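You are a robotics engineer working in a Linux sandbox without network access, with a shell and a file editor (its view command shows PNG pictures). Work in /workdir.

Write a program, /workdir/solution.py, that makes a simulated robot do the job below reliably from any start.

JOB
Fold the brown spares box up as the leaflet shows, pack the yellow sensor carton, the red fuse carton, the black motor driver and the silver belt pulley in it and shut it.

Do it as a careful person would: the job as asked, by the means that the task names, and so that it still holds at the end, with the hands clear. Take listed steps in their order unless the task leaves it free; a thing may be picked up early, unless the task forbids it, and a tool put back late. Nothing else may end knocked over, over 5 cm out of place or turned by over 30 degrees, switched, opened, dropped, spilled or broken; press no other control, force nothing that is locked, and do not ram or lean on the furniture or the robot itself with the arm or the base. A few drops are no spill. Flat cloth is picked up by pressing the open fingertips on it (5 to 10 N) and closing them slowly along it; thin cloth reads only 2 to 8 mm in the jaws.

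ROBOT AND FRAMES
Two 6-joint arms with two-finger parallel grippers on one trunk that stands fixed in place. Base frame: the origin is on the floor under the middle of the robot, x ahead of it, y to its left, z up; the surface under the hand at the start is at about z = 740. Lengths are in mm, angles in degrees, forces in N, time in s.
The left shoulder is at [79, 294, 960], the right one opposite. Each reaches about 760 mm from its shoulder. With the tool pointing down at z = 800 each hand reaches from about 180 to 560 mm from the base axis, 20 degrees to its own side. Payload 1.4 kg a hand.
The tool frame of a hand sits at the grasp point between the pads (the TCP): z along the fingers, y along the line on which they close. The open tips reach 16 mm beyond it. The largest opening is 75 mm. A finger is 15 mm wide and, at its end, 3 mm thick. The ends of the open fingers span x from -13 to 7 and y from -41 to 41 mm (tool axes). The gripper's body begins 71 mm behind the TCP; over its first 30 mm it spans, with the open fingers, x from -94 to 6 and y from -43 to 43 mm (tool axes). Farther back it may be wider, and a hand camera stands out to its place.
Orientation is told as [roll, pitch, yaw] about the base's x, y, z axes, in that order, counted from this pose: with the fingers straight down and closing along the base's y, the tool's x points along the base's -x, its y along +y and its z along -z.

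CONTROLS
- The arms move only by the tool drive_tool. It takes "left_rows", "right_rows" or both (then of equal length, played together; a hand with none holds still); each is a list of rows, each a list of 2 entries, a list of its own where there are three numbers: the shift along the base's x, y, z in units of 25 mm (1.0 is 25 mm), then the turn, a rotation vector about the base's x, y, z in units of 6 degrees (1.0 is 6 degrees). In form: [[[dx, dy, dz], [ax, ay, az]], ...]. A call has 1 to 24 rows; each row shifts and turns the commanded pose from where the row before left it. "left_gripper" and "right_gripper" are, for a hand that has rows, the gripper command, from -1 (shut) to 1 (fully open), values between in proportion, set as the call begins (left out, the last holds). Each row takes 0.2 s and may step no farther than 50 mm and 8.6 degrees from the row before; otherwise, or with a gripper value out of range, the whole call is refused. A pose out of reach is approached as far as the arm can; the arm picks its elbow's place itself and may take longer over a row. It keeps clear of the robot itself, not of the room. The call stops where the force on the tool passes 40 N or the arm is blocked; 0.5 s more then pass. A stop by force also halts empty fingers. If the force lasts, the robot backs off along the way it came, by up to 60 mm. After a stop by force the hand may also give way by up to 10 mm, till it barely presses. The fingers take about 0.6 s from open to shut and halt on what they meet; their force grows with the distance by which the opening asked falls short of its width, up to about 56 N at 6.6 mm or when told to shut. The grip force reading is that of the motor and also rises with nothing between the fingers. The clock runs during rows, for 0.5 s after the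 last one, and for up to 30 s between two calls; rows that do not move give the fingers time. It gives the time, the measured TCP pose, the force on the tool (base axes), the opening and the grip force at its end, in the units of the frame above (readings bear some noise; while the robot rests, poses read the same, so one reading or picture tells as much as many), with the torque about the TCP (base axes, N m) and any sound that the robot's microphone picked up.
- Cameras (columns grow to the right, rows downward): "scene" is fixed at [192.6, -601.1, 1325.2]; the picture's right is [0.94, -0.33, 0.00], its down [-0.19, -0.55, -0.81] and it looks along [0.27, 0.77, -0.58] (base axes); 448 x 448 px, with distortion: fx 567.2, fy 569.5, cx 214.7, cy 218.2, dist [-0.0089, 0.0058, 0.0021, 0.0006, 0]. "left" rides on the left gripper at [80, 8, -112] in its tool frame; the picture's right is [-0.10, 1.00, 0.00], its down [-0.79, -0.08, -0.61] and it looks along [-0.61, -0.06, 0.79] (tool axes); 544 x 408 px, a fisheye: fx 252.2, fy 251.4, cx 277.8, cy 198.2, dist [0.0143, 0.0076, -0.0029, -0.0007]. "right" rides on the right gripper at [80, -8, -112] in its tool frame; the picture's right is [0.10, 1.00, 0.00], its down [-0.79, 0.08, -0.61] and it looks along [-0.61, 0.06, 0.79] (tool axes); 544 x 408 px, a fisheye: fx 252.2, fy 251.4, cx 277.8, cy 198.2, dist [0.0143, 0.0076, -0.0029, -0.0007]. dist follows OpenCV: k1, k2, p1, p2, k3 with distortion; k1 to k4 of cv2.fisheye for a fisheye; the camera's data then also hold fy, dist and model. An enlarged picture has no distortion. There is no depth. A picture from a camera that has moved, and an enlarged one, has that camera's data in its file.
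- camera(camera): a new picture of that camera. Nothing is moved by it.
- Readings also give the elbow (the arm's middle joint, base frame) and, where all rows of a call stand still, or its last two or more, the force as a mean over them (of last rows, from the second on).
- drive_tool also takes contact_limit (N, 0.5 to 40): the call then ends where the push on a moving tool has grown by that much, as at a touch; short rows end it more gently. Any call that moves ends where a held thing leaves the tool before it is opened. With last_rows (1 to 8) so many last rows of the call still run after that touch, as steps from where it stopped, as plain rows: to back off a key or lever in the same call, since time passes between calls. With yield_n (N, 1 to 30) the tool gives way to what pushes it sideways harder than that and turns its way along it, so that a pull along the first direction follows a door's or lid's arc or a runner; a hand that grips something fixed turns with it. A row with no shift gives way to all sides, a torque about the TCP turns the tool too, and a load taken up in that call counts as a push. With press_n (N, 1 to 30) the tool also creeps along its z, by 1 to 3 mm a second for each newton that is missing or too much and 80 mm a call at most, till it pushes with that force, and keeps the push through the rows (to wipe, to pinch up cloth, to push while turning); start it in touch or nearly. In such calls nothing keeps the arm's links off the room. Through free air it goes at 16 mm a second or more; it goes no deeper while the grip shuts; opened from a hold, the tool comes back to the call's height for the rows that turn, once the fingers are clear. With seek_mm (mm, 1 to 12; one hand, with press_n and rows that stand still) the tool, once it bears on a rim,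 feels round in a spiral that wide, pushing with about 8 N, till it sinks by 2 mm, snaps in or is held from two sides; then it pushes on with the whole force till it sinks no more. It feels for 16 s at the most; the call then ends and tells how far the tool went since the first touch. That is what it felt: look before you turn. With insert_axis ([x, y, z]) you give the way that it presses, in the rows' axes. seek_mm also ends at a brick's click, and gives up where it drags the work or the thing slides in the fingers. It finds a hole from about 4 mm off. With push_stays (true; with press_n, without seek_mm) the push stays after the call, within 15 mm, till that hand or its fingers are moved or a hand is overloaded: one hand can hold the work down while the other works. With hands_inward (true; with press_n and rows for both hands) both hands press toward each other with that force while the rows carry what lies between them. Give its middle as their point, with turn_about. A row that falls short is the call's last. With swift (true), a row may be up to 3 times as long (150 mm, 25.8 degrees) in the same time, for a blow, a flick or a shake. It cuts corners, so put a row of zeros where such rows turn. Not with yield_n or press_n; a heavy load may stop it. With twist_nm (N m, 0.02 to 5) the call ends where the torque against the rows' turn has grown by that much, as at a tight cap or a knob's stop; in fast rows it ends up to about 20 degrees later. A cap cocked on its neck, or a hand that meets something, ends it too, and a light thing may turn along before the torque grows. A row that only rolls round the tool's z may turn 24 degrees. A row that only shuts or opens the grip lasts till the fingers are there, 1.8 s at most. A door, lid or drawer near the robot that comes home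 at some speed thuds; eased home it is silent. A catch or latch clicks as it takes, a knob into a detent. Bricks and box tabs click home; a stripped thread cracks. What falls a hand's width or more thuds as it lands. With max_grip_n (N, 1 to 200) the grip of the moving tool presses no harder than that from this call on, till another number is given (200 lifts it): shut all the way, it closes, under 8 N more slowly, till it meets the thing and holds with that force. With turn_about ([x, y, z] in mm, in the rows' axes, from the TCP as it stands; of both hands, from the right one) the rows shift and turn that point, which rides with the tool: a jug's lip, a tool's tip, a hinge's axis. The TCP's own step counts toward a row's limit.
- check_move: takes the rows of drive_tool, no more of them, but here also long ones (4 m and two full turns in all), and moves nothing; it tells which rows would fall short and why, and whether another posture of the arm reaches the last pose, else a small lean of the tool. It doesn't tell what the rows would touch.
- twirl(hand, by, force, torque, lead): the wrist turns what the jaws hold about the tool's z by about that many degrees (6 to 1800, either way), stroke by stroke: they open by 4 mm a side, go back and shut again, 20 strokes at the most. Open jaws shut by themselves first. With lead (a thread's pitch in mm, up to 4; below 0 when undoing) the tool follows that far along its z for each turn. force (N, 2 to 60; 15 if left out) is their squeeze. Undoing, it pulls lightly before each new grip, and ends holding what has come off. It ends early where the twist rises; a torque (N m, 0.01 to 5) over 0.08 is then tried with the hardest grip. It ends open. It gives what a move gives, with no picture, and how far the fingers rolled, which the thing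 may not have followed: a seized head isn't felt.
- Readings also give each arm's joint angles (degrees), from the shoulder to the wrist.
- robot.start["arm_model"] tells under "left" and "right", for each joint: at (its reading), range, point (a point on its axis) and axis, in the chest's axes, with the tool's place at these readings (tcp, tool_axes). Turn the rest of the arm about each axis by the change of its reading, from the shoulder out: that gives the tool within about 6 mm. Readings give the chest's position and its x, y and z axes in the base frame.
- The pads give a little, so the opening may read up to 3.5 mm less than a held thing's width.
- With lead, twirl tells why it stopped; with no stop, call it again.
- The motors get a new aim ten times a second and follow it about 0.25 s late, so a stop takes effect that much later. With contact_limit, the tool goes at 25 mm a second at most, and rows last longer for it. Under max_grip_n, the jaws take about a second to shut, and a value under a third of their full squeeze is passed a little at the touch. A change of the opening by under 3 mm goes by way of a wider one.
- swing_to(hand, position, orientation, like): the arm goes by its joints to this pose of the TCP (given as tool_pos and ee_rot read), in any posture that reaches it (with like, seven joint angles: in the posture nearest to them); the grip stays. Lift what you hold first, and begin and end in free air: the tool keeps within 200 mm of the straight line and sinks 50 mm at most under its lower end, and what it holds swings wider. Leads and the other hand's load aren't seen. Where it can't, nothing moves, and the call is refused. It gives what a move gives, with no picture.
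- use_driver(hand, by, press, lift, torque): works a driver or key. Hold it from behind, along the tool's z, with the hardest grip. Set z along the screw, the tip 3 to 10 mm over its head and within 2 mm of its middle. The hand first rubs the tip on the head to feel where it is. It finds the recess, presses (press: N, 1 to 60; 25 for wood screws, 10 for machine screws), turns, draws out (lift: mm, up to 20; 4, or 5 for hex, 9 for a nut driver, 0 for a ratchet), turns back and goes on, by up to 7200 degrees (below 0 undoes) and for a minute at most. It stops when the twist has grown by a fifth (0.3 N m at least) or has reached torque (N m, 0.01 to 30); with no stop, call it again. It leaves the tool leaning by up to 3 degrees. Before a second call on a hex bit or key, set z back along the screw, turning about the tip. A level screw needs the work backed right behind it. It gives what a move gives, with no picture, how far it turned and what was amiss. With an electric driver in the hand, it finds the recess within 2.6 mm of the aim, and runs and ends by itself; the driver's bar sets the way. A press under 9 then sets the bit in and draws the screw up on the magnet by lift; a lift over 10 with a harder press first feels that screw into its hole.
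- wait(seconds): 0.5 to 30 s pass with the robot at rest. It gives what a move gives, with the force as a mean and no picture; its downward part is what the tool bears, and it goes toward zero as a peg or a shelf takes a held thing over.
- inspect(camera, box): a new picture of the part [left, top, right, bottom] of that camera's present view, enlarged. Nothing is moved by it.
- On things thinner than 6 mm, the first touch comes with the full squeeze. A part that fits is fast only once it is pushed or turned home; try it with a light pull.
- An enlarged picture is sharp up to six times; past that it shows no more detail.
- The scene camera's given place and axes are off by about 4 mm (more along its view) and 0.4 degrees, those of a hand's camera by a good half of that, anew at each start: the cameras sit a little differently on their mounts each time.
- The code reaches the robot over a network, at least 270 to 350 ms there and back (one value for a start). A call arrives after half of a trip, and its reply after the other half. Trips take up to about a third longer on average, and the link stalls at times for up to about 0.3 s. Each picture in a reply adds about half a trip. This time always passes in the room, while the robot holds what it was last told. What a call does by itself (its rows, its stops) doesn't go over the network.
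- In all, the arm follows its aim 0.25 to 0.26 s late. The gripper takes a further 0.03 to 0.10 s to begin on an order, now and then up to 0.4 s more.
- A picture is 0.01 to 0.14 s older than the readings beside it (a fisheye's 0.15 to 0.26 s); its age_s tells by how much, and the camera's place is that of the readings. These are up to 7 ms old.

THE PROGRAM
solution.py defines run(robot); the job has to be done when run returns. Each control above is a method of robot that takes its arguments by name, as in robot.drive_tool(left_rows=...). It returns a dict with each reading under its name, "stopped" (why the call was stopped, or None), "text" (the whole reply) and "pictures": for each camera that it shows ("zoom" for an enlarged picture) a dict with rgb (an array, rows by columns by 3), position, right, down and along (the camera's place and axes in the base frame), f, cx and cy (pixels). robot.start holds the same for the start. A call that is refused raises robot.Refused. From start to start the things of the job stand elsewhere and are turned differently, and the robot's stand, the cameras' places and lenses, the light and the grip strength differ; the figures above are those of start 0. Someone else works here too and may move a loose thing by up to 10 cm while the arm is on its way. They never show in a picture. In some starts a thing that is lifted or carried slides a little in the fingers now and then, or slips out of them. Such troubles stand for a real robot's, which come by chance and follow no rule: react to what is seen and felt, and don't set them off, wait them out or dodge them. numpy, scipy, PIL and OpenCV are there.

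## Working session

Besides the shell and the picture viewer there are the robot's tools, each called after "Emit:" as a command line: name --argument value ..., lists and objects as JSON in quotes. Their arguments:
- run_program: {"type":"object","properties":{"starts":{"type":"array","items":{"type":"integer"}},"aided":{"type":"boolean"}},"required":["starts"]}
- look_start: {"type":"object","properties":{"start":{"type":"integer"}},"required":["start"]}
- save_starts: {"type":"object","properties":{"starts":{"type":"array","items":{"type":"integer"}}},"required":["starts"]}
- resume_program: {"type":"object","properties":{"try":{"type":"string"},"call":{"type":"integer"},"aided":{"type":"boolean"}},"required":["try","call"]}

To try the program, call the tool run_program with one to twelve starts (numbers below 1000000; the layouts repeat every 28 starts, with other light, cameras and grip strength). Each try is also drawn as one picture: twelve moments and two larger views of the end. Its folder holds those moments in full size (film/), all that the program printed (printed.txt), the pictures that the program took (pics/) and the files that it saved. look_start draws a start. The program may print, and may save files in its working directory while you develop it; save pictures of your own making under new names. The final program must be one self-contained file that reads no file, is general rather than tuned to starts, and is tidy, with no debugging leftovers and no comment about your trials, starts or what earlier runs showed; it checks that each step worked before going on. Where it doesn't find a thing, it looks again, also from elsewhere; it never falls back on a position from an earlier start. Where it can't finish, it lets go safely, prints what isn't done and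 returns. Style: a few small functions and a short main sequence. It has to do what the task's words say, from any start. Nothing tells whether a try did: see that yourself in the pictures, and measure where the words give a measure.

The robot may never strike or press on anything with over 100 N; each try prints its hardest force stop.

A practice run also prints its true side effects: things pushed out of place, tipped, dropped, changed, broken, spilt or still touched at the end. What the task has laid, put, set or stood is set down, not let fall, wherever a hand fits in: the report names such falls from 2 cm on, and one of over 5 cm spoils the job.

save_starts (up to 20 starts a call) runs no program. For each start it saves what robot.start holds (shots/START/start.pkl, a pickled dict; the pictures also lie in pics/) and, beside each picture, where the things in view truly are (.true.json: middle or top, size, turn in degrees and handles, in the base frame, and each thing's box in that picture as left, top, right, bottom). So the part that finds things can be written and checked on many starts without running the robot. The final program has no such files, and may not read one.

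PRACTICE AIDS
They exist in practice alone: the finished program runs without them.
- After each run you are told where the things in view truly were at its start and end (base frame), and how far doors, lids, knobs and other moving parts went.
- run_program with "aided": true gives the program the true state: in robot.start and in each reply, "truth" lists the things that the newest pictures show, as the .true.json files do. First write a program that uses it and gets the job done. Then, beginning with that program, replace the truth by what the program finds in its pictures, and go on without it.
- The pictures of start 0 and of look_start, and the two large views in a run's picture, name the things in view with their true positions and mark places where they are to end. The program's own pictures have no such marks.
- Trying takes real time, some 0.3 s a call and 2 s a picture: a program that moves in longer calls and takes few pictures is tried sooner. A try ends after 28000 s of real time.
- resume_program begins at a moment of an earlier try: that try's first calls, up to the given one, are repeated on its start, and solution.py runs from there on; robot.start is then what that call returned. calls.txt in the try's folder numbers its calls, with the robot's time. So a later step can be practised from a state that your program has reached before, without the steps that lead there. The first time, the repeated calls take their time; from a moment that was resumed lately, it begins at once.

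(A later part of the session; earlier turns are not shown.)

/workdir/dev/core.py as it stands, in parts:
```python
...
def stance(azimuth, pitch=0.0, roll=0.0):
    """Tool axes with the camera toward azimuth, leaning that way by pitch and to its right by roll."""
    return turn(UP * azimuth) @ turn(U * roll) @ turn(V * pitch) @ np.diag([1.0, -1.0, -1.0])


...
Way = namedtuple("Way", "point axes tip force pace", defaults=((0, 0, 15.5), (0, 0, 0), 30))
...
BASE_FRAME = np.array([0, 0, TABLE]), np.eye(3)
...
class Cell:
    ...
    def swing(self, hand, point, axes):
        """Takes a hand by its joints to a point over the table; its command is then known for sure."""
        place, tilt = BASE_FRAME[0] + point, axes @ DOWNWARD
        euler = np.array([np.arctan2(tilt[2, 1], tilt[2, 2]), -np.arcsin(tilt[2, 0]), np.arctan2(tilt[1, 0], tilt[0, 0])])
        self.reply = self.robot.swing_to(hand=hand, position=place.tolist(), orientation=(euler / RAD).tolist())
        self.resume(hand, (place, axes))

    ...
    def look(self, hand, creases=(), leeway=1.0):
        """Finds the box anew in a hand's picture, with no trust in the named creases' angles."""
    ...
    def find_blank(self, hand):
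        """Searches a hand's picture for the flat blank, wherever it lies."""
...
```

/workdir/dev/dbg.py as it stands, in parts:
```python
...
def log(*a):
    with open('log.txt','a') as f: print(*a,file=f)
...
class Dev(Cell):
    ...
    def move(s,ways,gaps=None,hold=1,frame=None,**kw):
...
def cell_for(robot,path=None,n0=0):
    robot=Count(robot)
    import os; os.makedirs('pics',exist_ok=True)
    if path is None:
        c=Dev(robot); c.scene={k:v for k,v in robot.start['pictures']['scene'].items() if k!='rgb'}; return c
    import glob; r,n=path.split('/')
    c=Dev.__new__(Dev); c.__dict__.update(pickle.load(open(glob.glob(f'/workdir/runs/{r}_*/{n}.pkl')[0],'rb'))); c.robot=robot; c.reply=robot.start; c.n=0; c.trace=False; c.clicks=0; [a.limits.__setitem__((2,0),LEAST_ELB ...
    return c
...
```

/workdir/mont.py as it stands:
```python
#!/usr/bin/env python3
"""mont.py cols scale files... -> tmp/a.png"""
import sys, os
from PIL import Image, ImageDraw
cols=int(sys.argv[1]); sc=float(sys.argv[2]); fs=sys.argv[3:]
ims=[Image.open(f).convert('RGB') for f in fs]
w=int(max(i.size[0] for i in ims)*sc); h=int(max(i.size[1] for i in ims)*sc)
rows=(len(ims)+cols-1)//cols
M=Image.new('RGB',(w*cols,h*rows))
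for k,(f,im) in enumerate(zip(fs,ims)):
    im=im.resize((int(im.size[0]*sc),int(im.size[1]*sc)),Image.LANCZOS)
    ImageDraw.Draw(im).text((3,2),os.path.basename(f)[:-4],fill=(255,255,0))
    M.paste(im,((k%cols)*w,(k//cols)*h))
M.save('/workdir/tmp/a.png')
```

View /workdir/tmp/a.png

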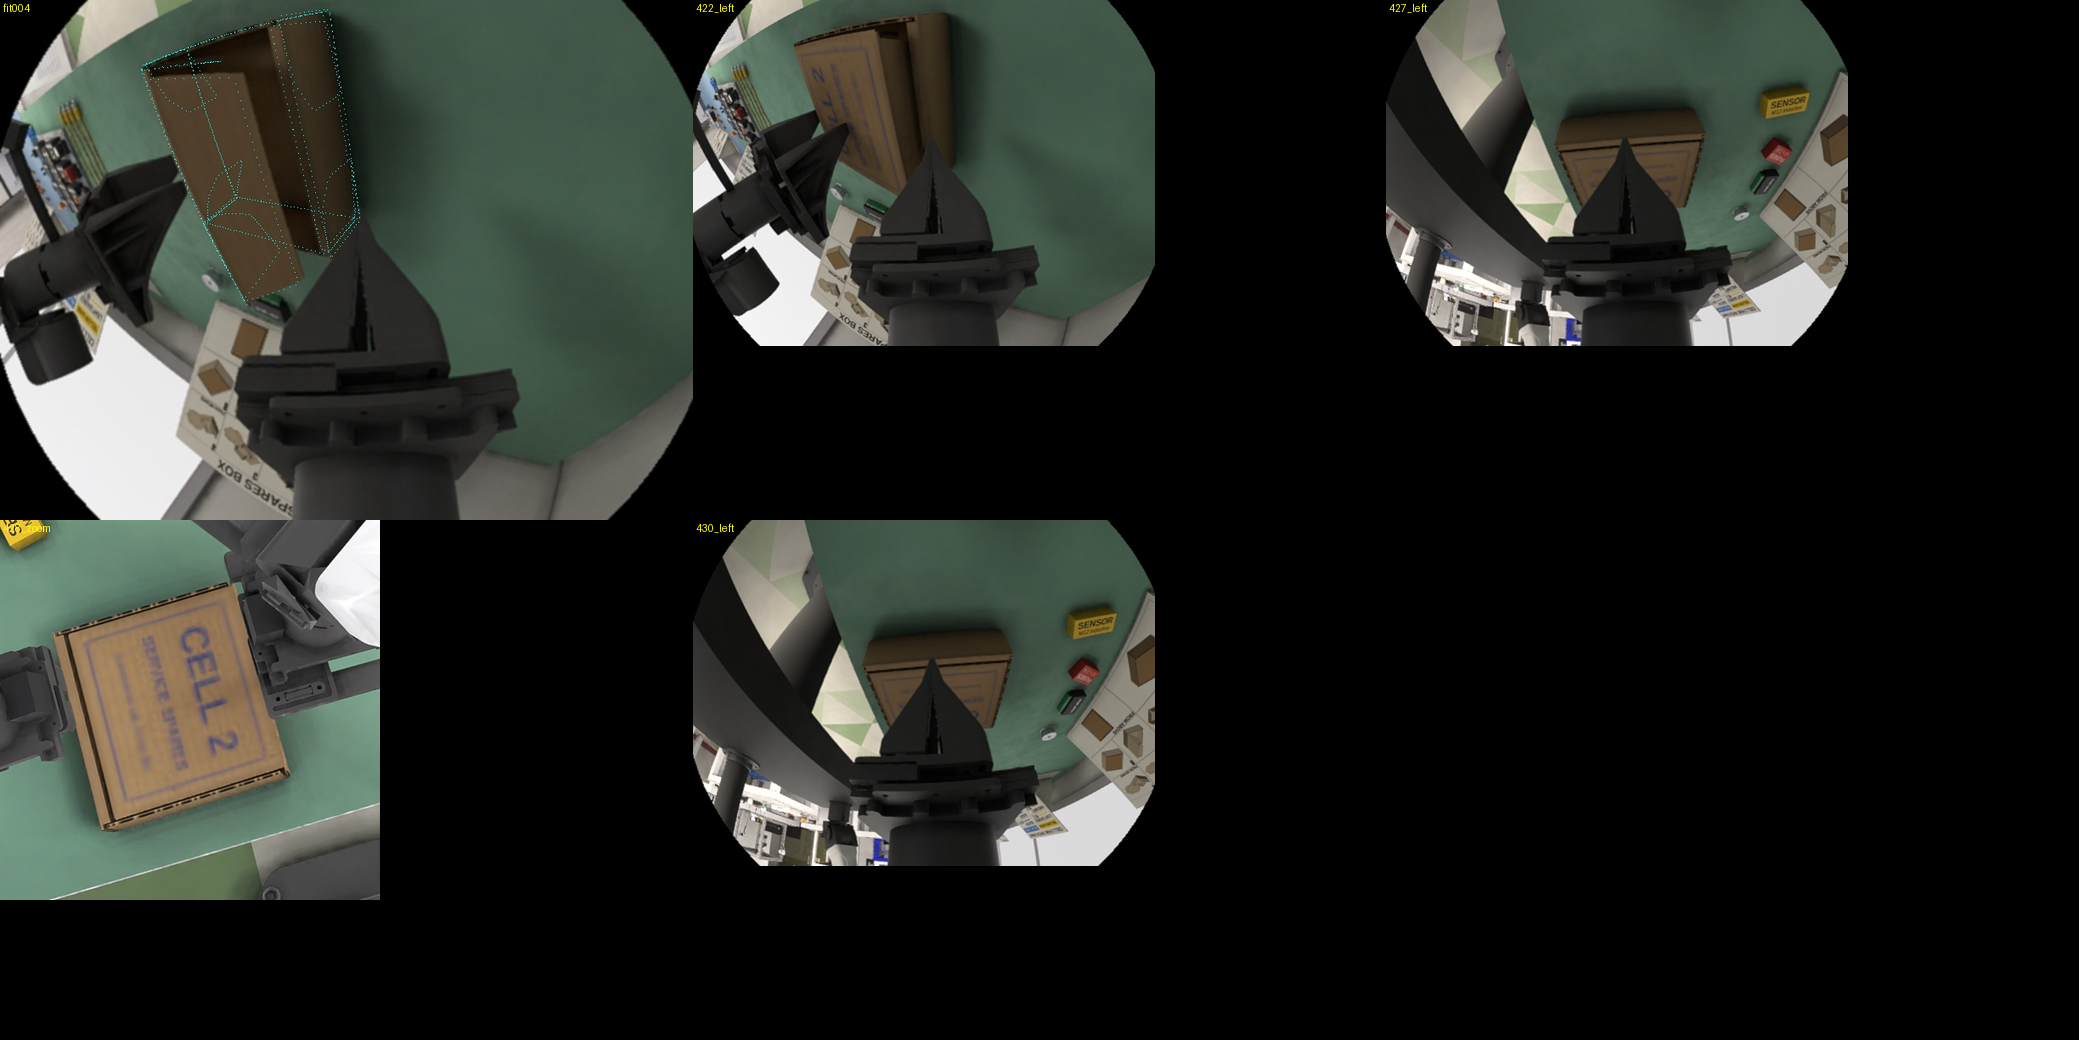

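```bash
cd /workdir && cp -r src bak/src_079 && cat tmp/items.py && python3 tmp/items.py; ./mont.py 5 0.7 $(for i in 0 1 2 3 4 5 6 7 8 9 10 11 12 13; do ls shots/$i/pics/*scene.png; done)
```

```text
import json,glob
for n in range(14):
    seen={}
    for f in glob.glob(f'shots/{n}/pics/*.true.json'):
        d=json.load(open(f)); d=d if isinstance(d,list) else d.get('things',d)
        for x in d: seen[x['name']]=x
    print(n,*['%s(%d,%d,%d)'%(k.split()[0][:3],*x['centre'][:2],x['yaw']) for k,x in seen.items() if k in('brown spares box','yellow sensor carton','red fuse carton','black motor driver','silver belt pulley')], '|', [k for k in seen if 'spares box' not in k and k not in('yellow sensor carton','red fuse carton','black motor driver','silver belt pulley')])
print({k:x.get('size') for k,x in seen.items() if 'spares box ' not in k})
0 bro(292,131,-157) yel(525,171,-87) red(554,65,-74) bla(544,-33,-169) sil(548,-133,9) | []
1 bro(411,50,166) yel(604,112,-110) red(580,247,125) bla(607,-100,-81) sil(600,-18,37) | []
2 bro(350,-41,153) yel(515,234,-26) red(556,-49,-132) bla(563,-129,174) sil(467,-233,10) | []
3 bro(372,113,141) yel(584,162,25) red(583,-48,180) bla(570,-255,-167) sil(564,50,-166) | []
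4 bro(284,63,178) yel(443,269,-93) red(472,111,179) bla(540,26,141) sil(563,-193,159) | ['yellow plug', 'yellow lead']
5 bro(415,0,169) yel(631,-34,14) red(623,75,43) bla(603,-148,-166) sil(553,-315,-90) | ['yellow plug']
6 bro(303,-52,165) yel(493,223,-103) red(535,74,16) bla(527,-67,125) sil(494,-179,97) | []
7 bro(272,97,-154) yel(525,206,90) red(516,-243,-143) bla(501,15,132) sil(518,-130,120) | ['yellow lead', 'yellow plug']
8 bro(341,157,-167) yel(568,211,4) red(578,-61,-129) bla(530,-191,4) sil(590,90,-145) | ['yellow plug', 'yellow lead']
9 bro(354,124,170) yel(570,225,67) red(559,81,-37) bla(539,-68,-92) sil(473,-204,125) | ['yellow lead', 'yellow plug']
10 bro(367,24,157) yel(565,170,21) red(617,71,158) bla(631,-19,-92) sil(624,-140,-59) | ['yellow plug', 'yellow lead']
11 bro(253,208,-127) yel(332,390,-52) red(440,315,-149) bla(533,214,132) sil(583,93,-177) | []
12 bro(324,17,146) yel(512,217,-22) red(534,-28,-83) bla(511,-107,36) sil(425,-218,-117) | ['yellow lead', 'yellow plug']
13 bro(269,139,-179) yel(388,397,-24) red(529,251,48) bla(501,38,144) sil(530,-85,28) | ['yellow lead', 'yellow plug']
{'brown spares box': [168.0, 153.0, 3.0], 'yellow sensor carton': [75.0, 32.0, 20.0], 'red fuse carton': [50.0, 36.0, 20.0], 'black motor driver': [62.0, 42.0, 19.0], 'silver belt pulley': [39.0, 39.0, 20.0], 'yellow lead': None, 'yellow plug': [13.0, 13.0, 46.0]}
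```

View /workdir/tmp/a.png

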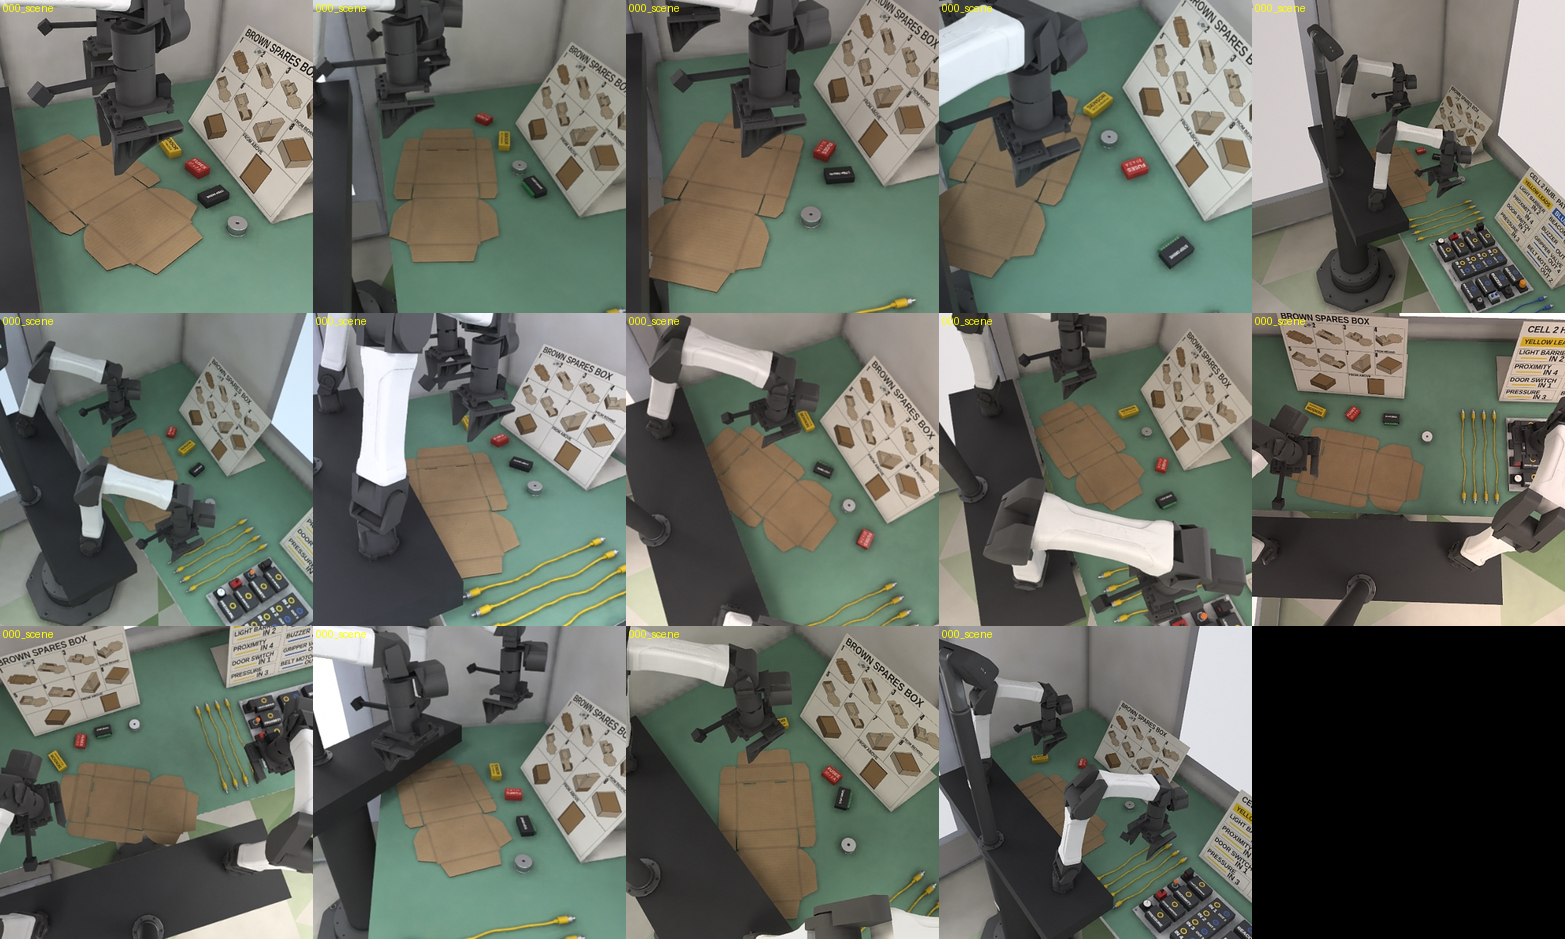

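```bash
cd /workdir && ls runs | tr '\n' ' '; echo; ls runs/*/*.pkl | awk -F/ '{print $2"/"$3}' | tr '\n' ' ' | cut -c1-1500; echo; ls dev tmp | tr '\n' ' ' | cut -c1-900
```

```text
002_start1 003_start9 004_start9 005_start0 006_start9 007_start9 008_start8 009_start8 010_start8 011_start8 012_start8 013_start8 014_start8 015_start8 016_start8 017_start8 018_start8 019_start8 020_start8 021_start8 022_start8 023_start8 024_start8 025_start9 026_start9 027_start4 027_start9 028_start4 028_start9 029_start9 030_start9 031_start9 032_start8 033_start8 034_start10 035_start10 036_start10 037_start10 038_start10 039_start10 040_start10 041_start10 042_start10 043_start10 044_start10 045_start10 046_start10 047_start10 048_start10 049_start10 050_start10 051_start10 052_start10 053_start10 054_start10 055_start10 056_start10 057_start10 058_start10 059_start10 060_start10 061_start10 062_start10 063_start10 064_start10 065_start10 066_start10 067_start10 068_start10 069_start10 070_start10 071_start10 072_start10 073_start10 074_start10 075_start10 076_start10 077_start10 078_start10 079_start10 
005_start0/shots.pkl 006_start9/s1.pkl 006_start9/shots.pkl 007_start9/shots.pkl 008_start8/s1.pkl 008_start8/shots.pkl 009_start8/s1.pkl 009_start8/shots.pkl 010_start8/s1.pkl 010_start8/shots.pkl 011_start8/s2.pkl 011_start8/shots.pkl 012_start8/shots.pkl 013_start8/shots.pkl 014_start8/s0.pkl 014_start8/shots.pkl 015_start8/s0.pkl 015_start8/s1.pkl 015_start8/s2.pkl 015_start8/s3.pkl 015_start8/shots.pkl 016_start8/s4.pkl 016_start8/s5.pkl 016_start8/shots.pkl 017_start8/s6.pkl 017_start8/shots.pkl 021_start8/shots.pkl 025_start9/coll.pkl 026_start9/flat.pkl 026_start9/held.pkl 027_start4/rec.pkl 027_start9/rec.pkl 028_start4/coll.pkl 028_start9/coll.pkl 029_start9/flat.pkl 029_start9/held.pkl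 030_start9/held.pkl 031_start9/held-1.pkl 031_start9/held1.pkl 031_start9/sides.pkl 032_start8/flat.pkl 034_start10/ears.pkl 034_start10/fears.pkl 034_start10/flat.pkl 034_start10/sides.pkl 035_start10/ears.pkl 035_start10/fears.pkl 035_start10/flat.pkl 035_start10/sides.pkl 036_start10/held.pkl 037_start10/ears.pkl 037_start10/fears.pkl 037_start10/flat.pkl 037_start10/sides.pkl 038_start10/ears.pkl 038_start10/fears.pkl 038_start10/sides.pkl 042_start10/fears.pkl 042_start10/sides.pkl 043_start10/fears.pkl 043_start10/sides.pkl 045_start10/sides.pkl 047_start10/ears.pkl 047_start10/fears.pkl 047_start10/front.pkl 047_start10/sides.pkl 047_start10/wall.pkl 048_start10/ears.pkl 048_start10/fears.pkl 048_start10/sides.pkl 049_start10/sides.pkl 050_start10/ears.pkl 050_start10/fears.pk

dev: __pycache__ base.py coll.py core.py dbg.py kin.py rig.py spheres.pkl vis.py  tmp: a.png b.png body.pkl c.py col.py e_fold_v1.py err.pkl err.py err2.py err3.py f04.png f06.png f08.png f09.png f10.png f11.png f12.png f13.png f14.png f15.png f16.png f17.png f18.png f19.png f20.png f21.png f22.png f23.png f24.png f25.png f26.png f27.png f28.png f29.png f30.png f31.png f32.png f33.png f34.png f35.png f36.png f37.png f38.png f39.png f40.png f41.png f42.png f43.png f44.png f45.png f46.png f47.png f48.png f49.png f50.png f51.png fing.py fing2.py fitcoll.py fr.py fr2.py full.py it2.py items.py lag.py lay.py lid1.py m_left.png m_right.png m_scene.png ortho.npy ortho.py piv.py t1.py t2.py t3.py t4.py t5.py t6.py t7.py t8.py t9.py top.py 
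```

```bash
cd /workdir && cat > solution.py <<'EOF'
import sys; sys.path.insert(0,'/workdir/dev')
from dbg import *
class Rec:
    def __init__(s,r): s.r=r; s.start=r.start; s.Refused=r.Refused; s.log=[r.start]
    def __getattr__(s,k):
        def f(**kw):
            out=getattr(s.r,k)(**kw); s.log.append(out); return out
        return f
def run(robot):
    robot=Rec(robot); c=cell_for(robot)
    c.swing('left',(320,190,170),stance(170)); c.swing('right',(320,-130,170),stance(190)); c.find_blank('left'); c.look('right')
    c.move({'left':[Way((440,220,140),stance(180,25))],'right':[Way((440,-140,140),stance(180,25))]},hold=2,frame=BASE_FRAME)
    c.look('left'); c.look('right')
    pickle.dump(robot.log,open('rec.pkl','wb'))
EOF
```

```text
(no output)
```

Emit:
run_program --starts '[28,29,30,31,32,33,34,35,39,40,41]' --aided true

```text
start 28: the program ran to its end; ended at 8 s after 7 calls; force stops 0; side effects: none; picture: runs/080_start28/film.png
truly, at the start (base frame, mm): brown spares box middle [292.0, 131.0, 741.0], turned -157.0 degrees; yellow sensor carton middle [525.0, 171.0, 750.0], turned -87.0 degrees; brown spares box inside top [293.0, 130.0, 743.0], turned -157.0 degrees; red fuse carton middle [554.0, 65.0, 750.0], turned -74.0 degrees; black motor driver middle [544.0, -33.0, 749.0], turned -169.0 degrees; silver belt pulley middle [548.0, -133.0, 750.0], turned 9.0 degrees; brown spares box right lid wing middle [281.0, -94.0, 741.0], turned to 0.0 degrees (shut 90.0, open 0.0); brown spares box lid middle [371.0, -52.0, 741.0], turned to 0.0 degrees (shut 90.0, open 0.0); brown spares box lid flap middle [408.0, -137.0, 741.0], turned to 0.0 degrees (shut 90.0, open 0.0); brown spares box right back ear middle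 [232.0, -6.0, 741.0], turned to 0.0 degrees (shut 90.0, open 0.0); brown spares box left front ear middle [352.0, 269.0, 741.0], turned to -0.0 degrees (shut 90.0, open 0.0); brown spares box back wall middle [333.0, 37.0, 741.0], turned to -0.0 degrees (shut 90.0, open 0.0); brown spares box left side middle [393.0, 175.0, 741.0], turned to -0.0 degrees (shut 90.0, open 0.0); brown spares box front wall middle [252.0, 225.0, 741.0], turned to -0.0 degrees (shut 90.0, open 0.0); brown spares box wall top middle [241.0, 252.0, 741.0], turned to -0.0 degrees (shut 90.0, open 0.0); brown spares box inner wall middle [229.0, 278.0, 741.0], turned to -0.0 degrees (shut 90.0, open 0.0)
truly, at the end (base frame, mm): brown spares box middle [292.0, 131.0, 741.0], turned -157.0 degrees; yellow sensor carton middle [525.0, 171.0, 750.0], turned -87.0 degrees; brown spares box inside top [293.0, 130.0, 743.0], turned -157.0 degrees; red fuse carton middle [554.0, 65.0, 750.0], turned -74.0 degrees; black motor driver middle [544.0, -33.0, 749.0], turned -169.0 degrees; silver belt pulley middle [548.0, -133.0, 750.0], turned 9.0 degrees; brown spares box lid flap middle [408.0, -137.0, 741.0], turned to 0.0 degrees (shut 90.0, open 0.0); brown spares box left side middle [393.0, 175.0, 741.0], turned to -0.0 degrees (shut 90.0, open 0.0); brown spares box left front ear middle [352.0, 269.0, 741.0], turned to -0.0 degrees (shut 90.0, open 0.0); brown spares box lid middle [371.0, -52.0, 741.0], turned to 0.0 degrees (shut 90.0, open 0.0); brown spares box left back ear middle [433.0, 81.0, 741.0], turned to 0.0 degrees (shut 90.0, open 0.0); brown spares box left lid wing middle [463.0, -16.0, 741.0], turned to 0.0 degrees (shut 90.0, open 0.0); brown spares box right lid wing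 middle [281.0, -94.0, 741.0], turned to 0.0 degrees (shut 90.0, open 0.0); brown spares box front wall middle [252.0, 225.0, 741.0], turned to -0.0 degrees (shut 90.0, open 0.0); brown spares box wall top middle [241.0, 252.0, 741.0], turned to -0.0 degrees (shut 90.0, open 0.0); brown spares box back wall middle [333.0, 37.0, 741.0], turned to -0.0 degrees (shut 90.0, open 0.0)
truly, parts that move: brown spares box right lid wing turns from 90 (shut) to 0 (open) degrees: 0 at the start, 0 to 0 on the way, 0 at the end; brown spares box lid turns from 90 (shut) to 0 (open) degrees: 0 at the start, 0 to 0 on the way, 0 at the end; brown spares box lid flap turns from 90 (shut) to 0 (open) degrees: 0 at the start, 0 to 0 on the way, 0 at the end; brown spares box right back ear turns from 90 (shut) to 0 (open) degrees: 0 at the start, 0 to 0 on the way, 0 at the end; brown spares box left front ear turns from 90 (shut) to 0 (open) degrees: -0 at the start, -0 to -0 on the way, -0 at the end; brown spares box back wall turns from 90 (shut) to 0 (open) degrees: -0 at the start, -0 to -0 on the way, -0 at the end; brown spares box left side turns from 90 (shut) to 0 (open) degrees: -0 at the start, -0 to -0 on the way, -0 at the end; brown spares box front wall turns from 90 (shut) to 0 (open) degrees: -0 at the start, -0 to -0 on the way, -0 at the end

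start 29: the program ran to its end; ended at 9 s after 7 calls; force stops 0; side effects: none; picture: runs/080_start29/film.png
truly, at the start (base frame, mm): brown spares box middle [411.0, 50.0, 741.0], turned 166.0 degrees; yellow sensor carton middle [604.0, 112.0, 750.0], turned -110.0 degrees; brown spares box inside top [411.0, 48.0, 743.0], turned 166.0 degrees; red fuse carton middle [580.0, 247.0, 750.0], turned 125.0 degrees; black motor driver middle [607.0, -100.0, 749.0], turned -81.0 degrees; silver belt pulley middle [600.0, -18.0, 750.0], turned 37.0 degrees; brown spares box right lid wing middle [267.0, -124.0, 741.0], turned to 0.0 degrees (shut 90.0, open 0.0); brown spares box lid middle [364.0, -144.0, 741.0], turned to 0.0 degrees (shut 90.0, open 0.0); brown spares box back wall middle [387.0, -50.0, 741.0], turned to -0.0 degrees (shut 90.0, open 0.0); brown spares box right back ear middle [281.0, -24.0, 741.0], turned to 0.0 degrees (shut 90.0, open 0.0); brown spares box lid flap middle [342.0, -234.0, 741.0], turned to 0.0 degrees (shut 90.0, open 0.0); brown spares box left lid wing middle [460.0, -170.0, 741.0], turned to 0.0 degrees (shut 90.0, open 0.0); brown spares box right front ear middle [329.0, 175.0, 741.0], turned to -0.0 degrees (shut 90.0, open 0.0); brown spares box left back ear middle [494.0, -75.0, 741.0], turned to 0.0 degrees (shut 90.0, open 0.0); brown spares box right side middle [305.0, 75.0, 741.0], turned to -0.0 degrees (shut 90.0, open 0.0); brown spares box front wall middle [435.0, 149.0, 741.0], turned to -0.0 degrees (shut 90.0, open 0.0)
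truly, at the end (base frame, mm): brown spares box middle [411.0, 50.0, 741.0], turned 166.0 degrees; yellow sensor carton middle [604.0, 112.0, 750.0], turned -110.0 degrees; brown spares box inside top [411.0, 48.0, 743.0], turned 166.0 degrees; red fuse carton middle [580.0, 247.0, 750.0], turned 125.0 degrees; black motor driver middle [607.0, -100.0, 749.0], turned -81.0 degrees; silver belt pulley middle [600.0, -18.0, 750.0], turned 37.0 degrees; brown spares box left lid wing middle [460.0, -170.0, 741.0], turned to 0.0 degrees (shut 90.0, open 0.0); brown spares box inner wall middle [449.0, 205.0, 741.0], turned to -0.0 degrees (shut 90.0, open 0.0); brown spares box wall top middle [442.0, 177.0, 741.0], turned to -0.0 degrees (shut 90.0, open 0.0); brown spares box lid middle [364.0, -144.0, 741.0], turned to 0.0 degrees (shut 90.0, open 0.0); brown spares box front wall middle [435.0, 149.0, 741.0], turned to -0.0 degrees (shut 90.0, open 0.0); brown spares box left back ear middle [494.0, -75.0, 741.0], turned to 0.0 degrees (shut 90.0, open 0.0); brown spares box back wall middle [387.0, -50.0, 741.0], turned to -0.0 degrees (shut 90.0, open 0.0); brown spares box right front ear middle [329.0, 175.0, 741.0], turned to -0.0 degrees (shut 90.0, open 0.0); brown spares box lid flap middle [342.0, -234.0, 741.0], turned to 0.0 degrees (shut 90.0, open 0.0); brown spares box left front ear middle [542.0, 123.0, 741.0], turned to -0.0 degrees (shut 90.0, open 0.0)
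truly, parts that move: brown spares box right lid wing turns from 90 (shut) to 0 (open) degrees: 0 at the start, 0 to 0 on the way, 0 at the end; brown spares box lid turns from 90 (shut) to 0 (open) degrees: 0 at the start, 0 to 0 on the way, 0 at the end; brown spares box back wall turns from 90 (shut) to 0 (open) degrees: -0 at the start, -0 to -0 on the way, -0 at the end; brown spares box right back ear turns from 90 (shut) to 0 (open) degrees: 0 at the start, 0 to 0 on the way, 0 at the end; brown spares box lid flap turns from 90 (shut) to 0 (open) degrees: 0 at the start, 0 to 0 on the way, 0 at the end; brown spares box left lid wing turns from 90 (shut) to 0 (open) degrees: 0 at the start, 0 to 0 on the way, 0 at the end; brown spares box right front ear turns from 90 (shut) to 0 (open) degrees: -0 at the start, -0 to -0 on the way, -0 at the end; brown spares box left back ear turns from 90 (shut) to 0 (open) degrees: 0 at the start, 0 to 0 on the way, 0 at the end

start 30: the program ran to its end; ended at 9 s after 7 calls; force stops 0; side effects: none; picture: runs/080_start30/film.png
truly, at the start (base frame, mm): brown spares box middle [350.0, -41.0, 741.0], turned 153.0 degrees; yellow sensor carton middle [515.0, 234.0, 750.0], turned -26.0 degrees; brown spares box inside top [349.0, -43.0, 743.0], turned 153.0 degrees; red fuse carton middle [556.0, -49.0, 750.0], turned -132.0 degrees; black motor driver middle [563.0, -129.0, 749.0], turned 174.0 degrees; silver belt pulley middle [467.0, -233.0, 750.0], turned 10.0 degrees; brown spares box right front ear middle [298.0, 99.0, 741.0], turned to -0.0 degrees (shut 90.0, open 0.0); brown spares box right side middle [252.0, 8.0, 741.0], turned to -0.0 degrees (shut 90.0, open 0.0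); brown spares box back wall middle [304.0, -133.0, 741.0], turned to -0.0 degrees (shut 90.0, open 0.0); brown spares box lid middle [261.0, -219.0, 741.0], turned to -0.0 degrees (shut 90.0, open 0.0); brown spares box front wall middle [396.0, 50.0, 741.0], turned to -0.0 degrees (shut 90.0, open 0.0); brown spares box wall top middle [409.0, 76.0, 741.0], turned to -0.0 degrees (shut 90.0, open 0.0); brown spares box left back ear middle [402.0, -181.0, 741.0], turned to 0.0 degrees (shut 90.0, open 0.0); brown spares box inner wall middle [422.0, 101.0, 741.0], turned to -0.0 degrees (shut 90.0, open 0.0); brown spares box left lid wing middle [348.0, -267.0, 741.0], turned to 0.0 degrees (shut 90.0, open 0.0); brown spares box right back ear middle [207.0, -83.0, 741.0], turned to 0.0 degrees (shut 90.0, open 0.0)
truly, at the end (base frame, mm): brown spares box middle [350.0, -41.0, 741.0], turned 153.0 degrees; yellow sensor carton middle [515.0, 234.0, 750.0], turned -26.0 degrees; brown spares box inside top [349.0, -43.0, 743.0], turned 153.0 degrees; red fuse carton middle [556.0, -49.0, 750.0], turned -132.0 degrees; black motor driver middle [563.0, -129.0, 749.0], turned 174.0 degrees; silver belt pulley middle [467.0, -233.0, 750.0], turned 10.0 degrees; brown spares box left back ear middle [402.0, -181.0, 741.0], turned to 0.0 degrees (shut 90.0, open 0.0); brown spares box left side middle [448.0, -90.0, 741.0], turned to -0.0 degrees (shut 90.0, open 0.0); brown spares box inner wall middle [422.0, 101.0, 741.0], turned to -0.0 degrees (shut 90.0, open 0.0); brown spares box back wall middle [304.0, -133.0, 741.0], turned to -0.0 degrees (shut 90.0, open 0.0); brown spares box wall top middle [409.0, 76.0, 741.0], turned to -0.0 degrees (shut 90.0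, open 0.0); brown spares box left lid wing middle [348.0, -267.0, 741.0], turned to 0.0 degrees (shut 90.0, open 0.0); brown spares box left front ear middle [494.0, 1.0, 741.0], turned to -0.0 degrees (shut 90.0, open 0.0); brown spares box front wall middle [396.0, 50.0, 741.0], turned to -0.0 degrees (shut 90.0, open 0.0); brown spares box right front ear middle [298.0, 99.0, 741.0], turned to -0.0 degrees (shut 90.0, open 0.0); brown spares box lid middle [261.0, -219.0, 741.0], turned to -0.0 degrees (shut 90.0, open 0.0)
truly, parts that move: brown spares box right front ear turns from 90 (shut) to 0 (open) degrees: -0 at the start, -0 to -0 on the way, -0 at the end; brown spares box right side turns from 90 (shut) to 0 (open) degrees: -0 at the start, -0 to -0 on the way, -0 at the end; brown spares box back wall turns from 90 (shut) to 0 (open) degrees: -0 at the start, -0 to -0 on the way, -0 at the end; brown spares box lid turns from 90 (shut) to 0 (open) degrees: -0 at the start, -0 to -0 on the way, -0 at the end; brown spares box front wall turns from 90 (shut) to 0 (open) degrees: -0 at the start, -0 to -0 on the way, -0 at the end; brown spares box wall top turns from 90 (shut) to 0 (open) degrees: -0 at the start, -0 to -0 on the way, -0 at the end; brown spares box left back ear turns from 90 (shut) to 0 (open) degrees: 0 at the start, 0 to 0 on the way, 0 at the end; brown spares box inner wall turns from 90 (shut) to 0 (open) degrees: -0 at the start, -0 to -0 on the way, -0 at the end

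start 31: the program ran to its end; ended at 8 s after 7 calls; force stops 0; side effects: none; picture: runs/080_start31/film.png
truly, at the start (base frame, mm): brown spares box middle [372.0, 113.0, 741.0], turned 141.0 degrees; yellow sensor carton middle [584.0, 162.0, 750.0], turned 25.0 degrees; brown spares box inside top [371.0, 112.0, 743.0], turned 141.0 degrees; red fuse carton middle [583.0, -48.0, 750.0], turned 180.0 degrees; black motor driver middle [570.0, -255.0, 749.0], turned -167.0 degrees; silver belt pulley middle [564.0, 50.0, 750.0], turned -166.0 degrees; brown spares box left lid wing middle [322.0, -106.0, 741.0], turned to 0.0 degrees (shut 90.0, open 0.0); brown spares box right side middle [287.0, 183.0, 741.0], turned to -0.0 degrees (shut 90.0, open 0.0); brown spares box lid middle [247.0, -41.0, 741.0], turned to -0.0 degrees (shut 90.0, open 0.0); brown spares box right back ear middle [223.0, 104.0, 741.0], turned to 0.0 degrees (shut 90.0, open 0.0); brown spares box back wall middle [308.0, 34.0, 741.0], turned to -0.0 degrees (shut 90.0, open 0.0); brown spares box left back ear middle [393.0, -35.0, 741.0], turned to 0.0 degrees (shut 90.0, open 0.0); brown spares box lid flap middle [188.0, -113.0, 741.0], turned to 0.0 degrees (shut 90.0, open 0.0); brown spares box right front ear middle [352.0, 262.0, 741.0], turned to -0.0 degrees (shut 90.0, open 0.0); brown spares box front wall middle [437.0, 193.0, 741.0], turned to -0.0 degrees (shut 90.0, open 0.0); brown spares box left side middle [458.0, 44.0, 741.0], turned to -0.0 degrees (shut 90.0, open 0.0)
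truly, at the end (base frame, mm): brown spares box middle [372.0, 113.0, 741.0], turned 141.0 degrees; yellow sensor carton middle [584.0, 162.0, 750.0], turned 25.0 degrees; brown spares box inside top [371.0, 112.0, 743.0], turned 141.0 degrees; red fuse carton middle [583.0, -48.0, 750.0], turned 180.0 degrees; black motor driver middle [570.0, -255.0, 749.0], turned -167.0 degrees; silver belt pulley middle [564.0, 50.0, 750.0], turned -166.0 degrees; brown spares box front wall middle [437.0, 193.0, 741.0], turned to -0.0 degrees (shut 90.0, open 0.0); brown spares box wall top middle [455.0, 215.0, 741.0], turned to -0.0 degrees (shut 90.0, open 0.0); brown spares box inner wall middle [473.0, 237.0, 741.0], turned to -0.0 degrees (shut 90.0, open 0.0); brown spares box right front ear middle [352.0, 262.0, 741.0], turned to -0.0 degrees (shut 90.0, open 0.0); brown spares box left back ear middle [393.0, -35.0, 741.0], turned to 0.0 degrees (shut 90.0, open 0.0); brown spares box left lid wing middle [322.0, -106.0, 741.0], turned to 0.0 degrees (shut 90.0, open 0.0); brown spares box left front ear middle [522.0, 124.0, 741.0], turned to -0.0 degrees (shut 90.0, open 0.0); brown spares box right side middle [287.0, 183.0, 741.0], turned to -0.0 degrees (shut 90.0, open 0.0); brown spares box left side middle [458.0, 44.0, 741.0], turned to -0.0 degrees (shut 90.0, open 0.0); brown spares box lid middle [247.0, -41.0, 741.0], turned to -0.0 degrees (shut 90.0, open 0.0)
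truly, parts that move: brown spares box left lid wing turns from 90 (shut) to 0 (open) degrees: 0 at the start, 0 to 0 on the way, 0 at the end; brown spares box right side turns from 90 (shut) to 0 (open) degrees: -0 at the start, -0 to -0 on the way, -0 at the end; brown spares box lid turns from 90 (shut) to 0 (open) degrees: -0 at the start, -0 to -0 on the way, -0 at the end; brown spares box right back ear turns from 90 (shut) to 0 (open) degrees: 0 at the start, 0 to 0 on the way, 0 at the end; brown spares box back wall turns from 90 (shut) to 0 (open) degrees: -0 at the start, -0 to -0 on the way, -0 at the end; brown spares box left back ear turns from 90 (shut) to 0 (open) degrees: 0 at the start, 0 to 0 on the way, 0 at the end; brown spares box lid flap turns from 90 (shut) to 0 (open) degrees: 0 at the start, 0 to 0 on the way, 0 at the end; brown spares box right front ear turns from 90 (shut) to 0 (open) degrees: -0 at the start, -0 to -0 on the way, -0 at the end

start 32: the program ran to its end; ended at 9 s after 7 calls; force stops 0; side effects: none; picture: runs/080_start32/film.png
truly, at the start (base frame, mm): brown spares box middle [284.0, 63.0, 741.0], turned 178.0 degrees; yellow sensor carton middle [443.0, 269.0, 750.0], turned -93.0 degrees; brown spares box inside top [284.0, 61.0, 743.0], turned 178.0 degrees; red fuse carton middle [472.0, 111.0, 750.0], turned 179.0 degrees; black motor driver middle [540.0, 26.0, 749.0], turned 141.0 degrees; silver belt pulley middle [563.0, -193.0, 750.0], turned 159.0 degrees; brown spares box back wall middle [281.0, -39.0, 741.0], turned to -0.0 degrees (shut 90.0, open 0.0); brown spares box lid middle [278.0, -136.0, 741.0], turned to 0.0 degrees (shut 90.0, open 0.0); brown spares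 box left lid wing middle [377.0, -143.0, 741.0], turned to 0.0 degrees (shut 90.0, open 0.0); brown spares box left back ear middle [391.0, -42.0, 741.0], turned to 0.0 degrees (shut 90.0, open 0.0); brown spares box left front ear middle [397.0, 162.0, 741.0], turned to -0.0 degrees (shut 90.0, open 0.0); brown spares box inner wall middle [289.0, 222.0, 741.0], turned to -0.0 degrees (shut 90.0, open 0.0); brown spares box wall top middle [288.0, 194.0, 741.0], turned to -0.0 degrees (shut 90.0, open 0.0); brown spares box front wall middle [287.0, 165.0, 741.0], turned to -0.0 degrees (shut 90.0, open 0.0); brown spares box lid flap middle [275.0, -229.0, 741.0], turned to 0.0 degrees (shut 90.0, open 0.0); brown spares box right lid wing middle [179.0, -136.0, 741.0], turned to 0.0 degrees (shut 90.0, open 0.0)
truly, at the end (base frame, mm): brown spares box middle [284.0, 63.0, 741.0], turned 178.0 degrees; yellow sensor carton middle [443.0, 269.0, 750.0], turned -93.0 degrees; brown spares box inside top [284.0, 61.0, 743.0], turned 178.0 degrees; red fuse carton middle [472.0, 111.0, 750.0], turned 179.0 degrees; black motor driver middle [540.0, 26.0, 749.0], turned 141.0 degrees; silver belt pulley middle [563.0, -193.0, 750.0], turned 159.0 degrees; brown spares box left lid wing middle [377.0, -143.0, 741.0], turned to 0.0 degrees (shut 90.0, open 0.0); brown spares box left front ear middle [397.0, 162.0, 741.0], turned to -0.0 degrees (shut 90.0, open 0.0); brown spares box left back ear middle [391.0, -42.0, 741.0], turned to 0.0 degrees (shut 90.0, open 0.0); brown spares box inner wall middle [289.0, 222.0, 741.0], turned to -0.0 degrees (shut 90.0, open 0.0); brown spares box wall top middle [288.0, 194.0, 741.0], turned to -0.0 degrees (shut 90.0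, open 0.0); brown spares box lid middle [278.0, -136.0, 741.0], turned to 0.0 degrees (shut 90.0, open 0.0); brown spares box front wall middle [287.0, 165.0, 741.0], turned to -0.0 degrees (shut 90.0, open 0.0); brown spares box left side middle [394.0, 59.0, 741.0], turned to -0.0 degrees (shut 90.0, open 0.0); brown spares box lid flap middle [275.0, -229.0, 741.0], turned to 0.0 degrees (shut 90.0, open 0.0); brown spares box back wall middle [281.0, -39.0, 741.0], turned to -0.0 degrees (shut 90.0, open 0.0)
truly, parts that move: brown spares box back wall turns from 90 (shut) to 0 (open) degrees: -0 at the start, -0 to -0 on the way, -0 at the end; brown spares box lid turns from 90 (shut) to 0 (open) degrees: 0 at the start, 0 to 0 on the way, 0 at the end; brown spares box left lid wing turns from 90 (shut) to 0 (open) degrees: 0 at the start, 0 to 0 on the way, 0 at the end; brown spares box left back ear turns from 90 (shut) to 0 (open) degrees: 0 at the start, 0 to 0 on the way, 0 at the end; brown spares box left front ear turns from 90 (shut) to 0 (open) degrees: -0 at the start, -0 to -0 on the way, -0 at the end; brown spares box inner wall turns from 90 (shut) to 0 (open) degrees: -0 at the start, -0 to -0 on the way, -0 at the end; brown spares box wall top turns from 90 (shut) to 0 (open) degrees: -0 at the start, -0 to -0 on the way, -0 at the end; brown spares box front wall turns from 90 (shut) to 0 (open) degrees: -0 at the start, -0 to -0 on the way, -0 at the end

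start 33: the program ran to its end; ended at 8 s after 7 calls; force stops 0; side effects: none; picture: runs/080_start33/film.png
truly, at the start (base frame, mm): brown spares box middle [415.0, 0.0, 741.0], turned 169.0 degrees; yellow sensor carton middle [631.0, -34.0, 750.0], turned 14.0 degrees; brown spares box inside top [414.0, -2.0, 743.0], turned 169.0 degrees; red fuse carton middle [623.0, 75.0, 750.0], turned 43.0 degrees; black motor driver middle [603.0, -148.0, 749.0], turned -166.0 degrees; silver belt pulley middle [553.0, -315.0, 750.0], turned -90.0 degrees; brown spares box right front ear middle [327.0, 122.0, 741.0], turned to -0.0 degrees (shut 90.0, open 0.0); brown spares box right side middle [307.0, 21.0, 741.0], turned to -0.0 degrees (shut 90.0, open 0.0); brown spares box right lid wing middle [278.0, -180.0, 741.0], turned to 0.0 degrees (shut 90.0, open 0.0); brown spares box front wall middle [434.0, 100.0, 741.0], turned to -0.0 degrees (shut 90.0, open 0.0); brown spares box wall top middle [440.0, 129.0, 741.0], turned to -0.0 degrees (shut 90.0, open 0.0); brown spares box inner wall middle [446.0, 156.0, 741.0], turned to -0.0 degrees (shut 90.0, open 0.0); brown spares box lid middle [376.0, -196.0, 741.0], turned to 0.0 degrees (shut 90.0, open 0.0); brown spares box right back ear middle [288.0, -79.0, 741.0], turned to 0.0 degrees (shut 90.0, open 0.0); brown spares box lid flap middle [358.0, -286.0, 741.0], turned to 0.0 degrees (shut 90.0, open 0.0); brown spares box back wall middle [395.0, -100.0, 741.0], turned to -0.0 degrees (shut 90.0, open 0.0)
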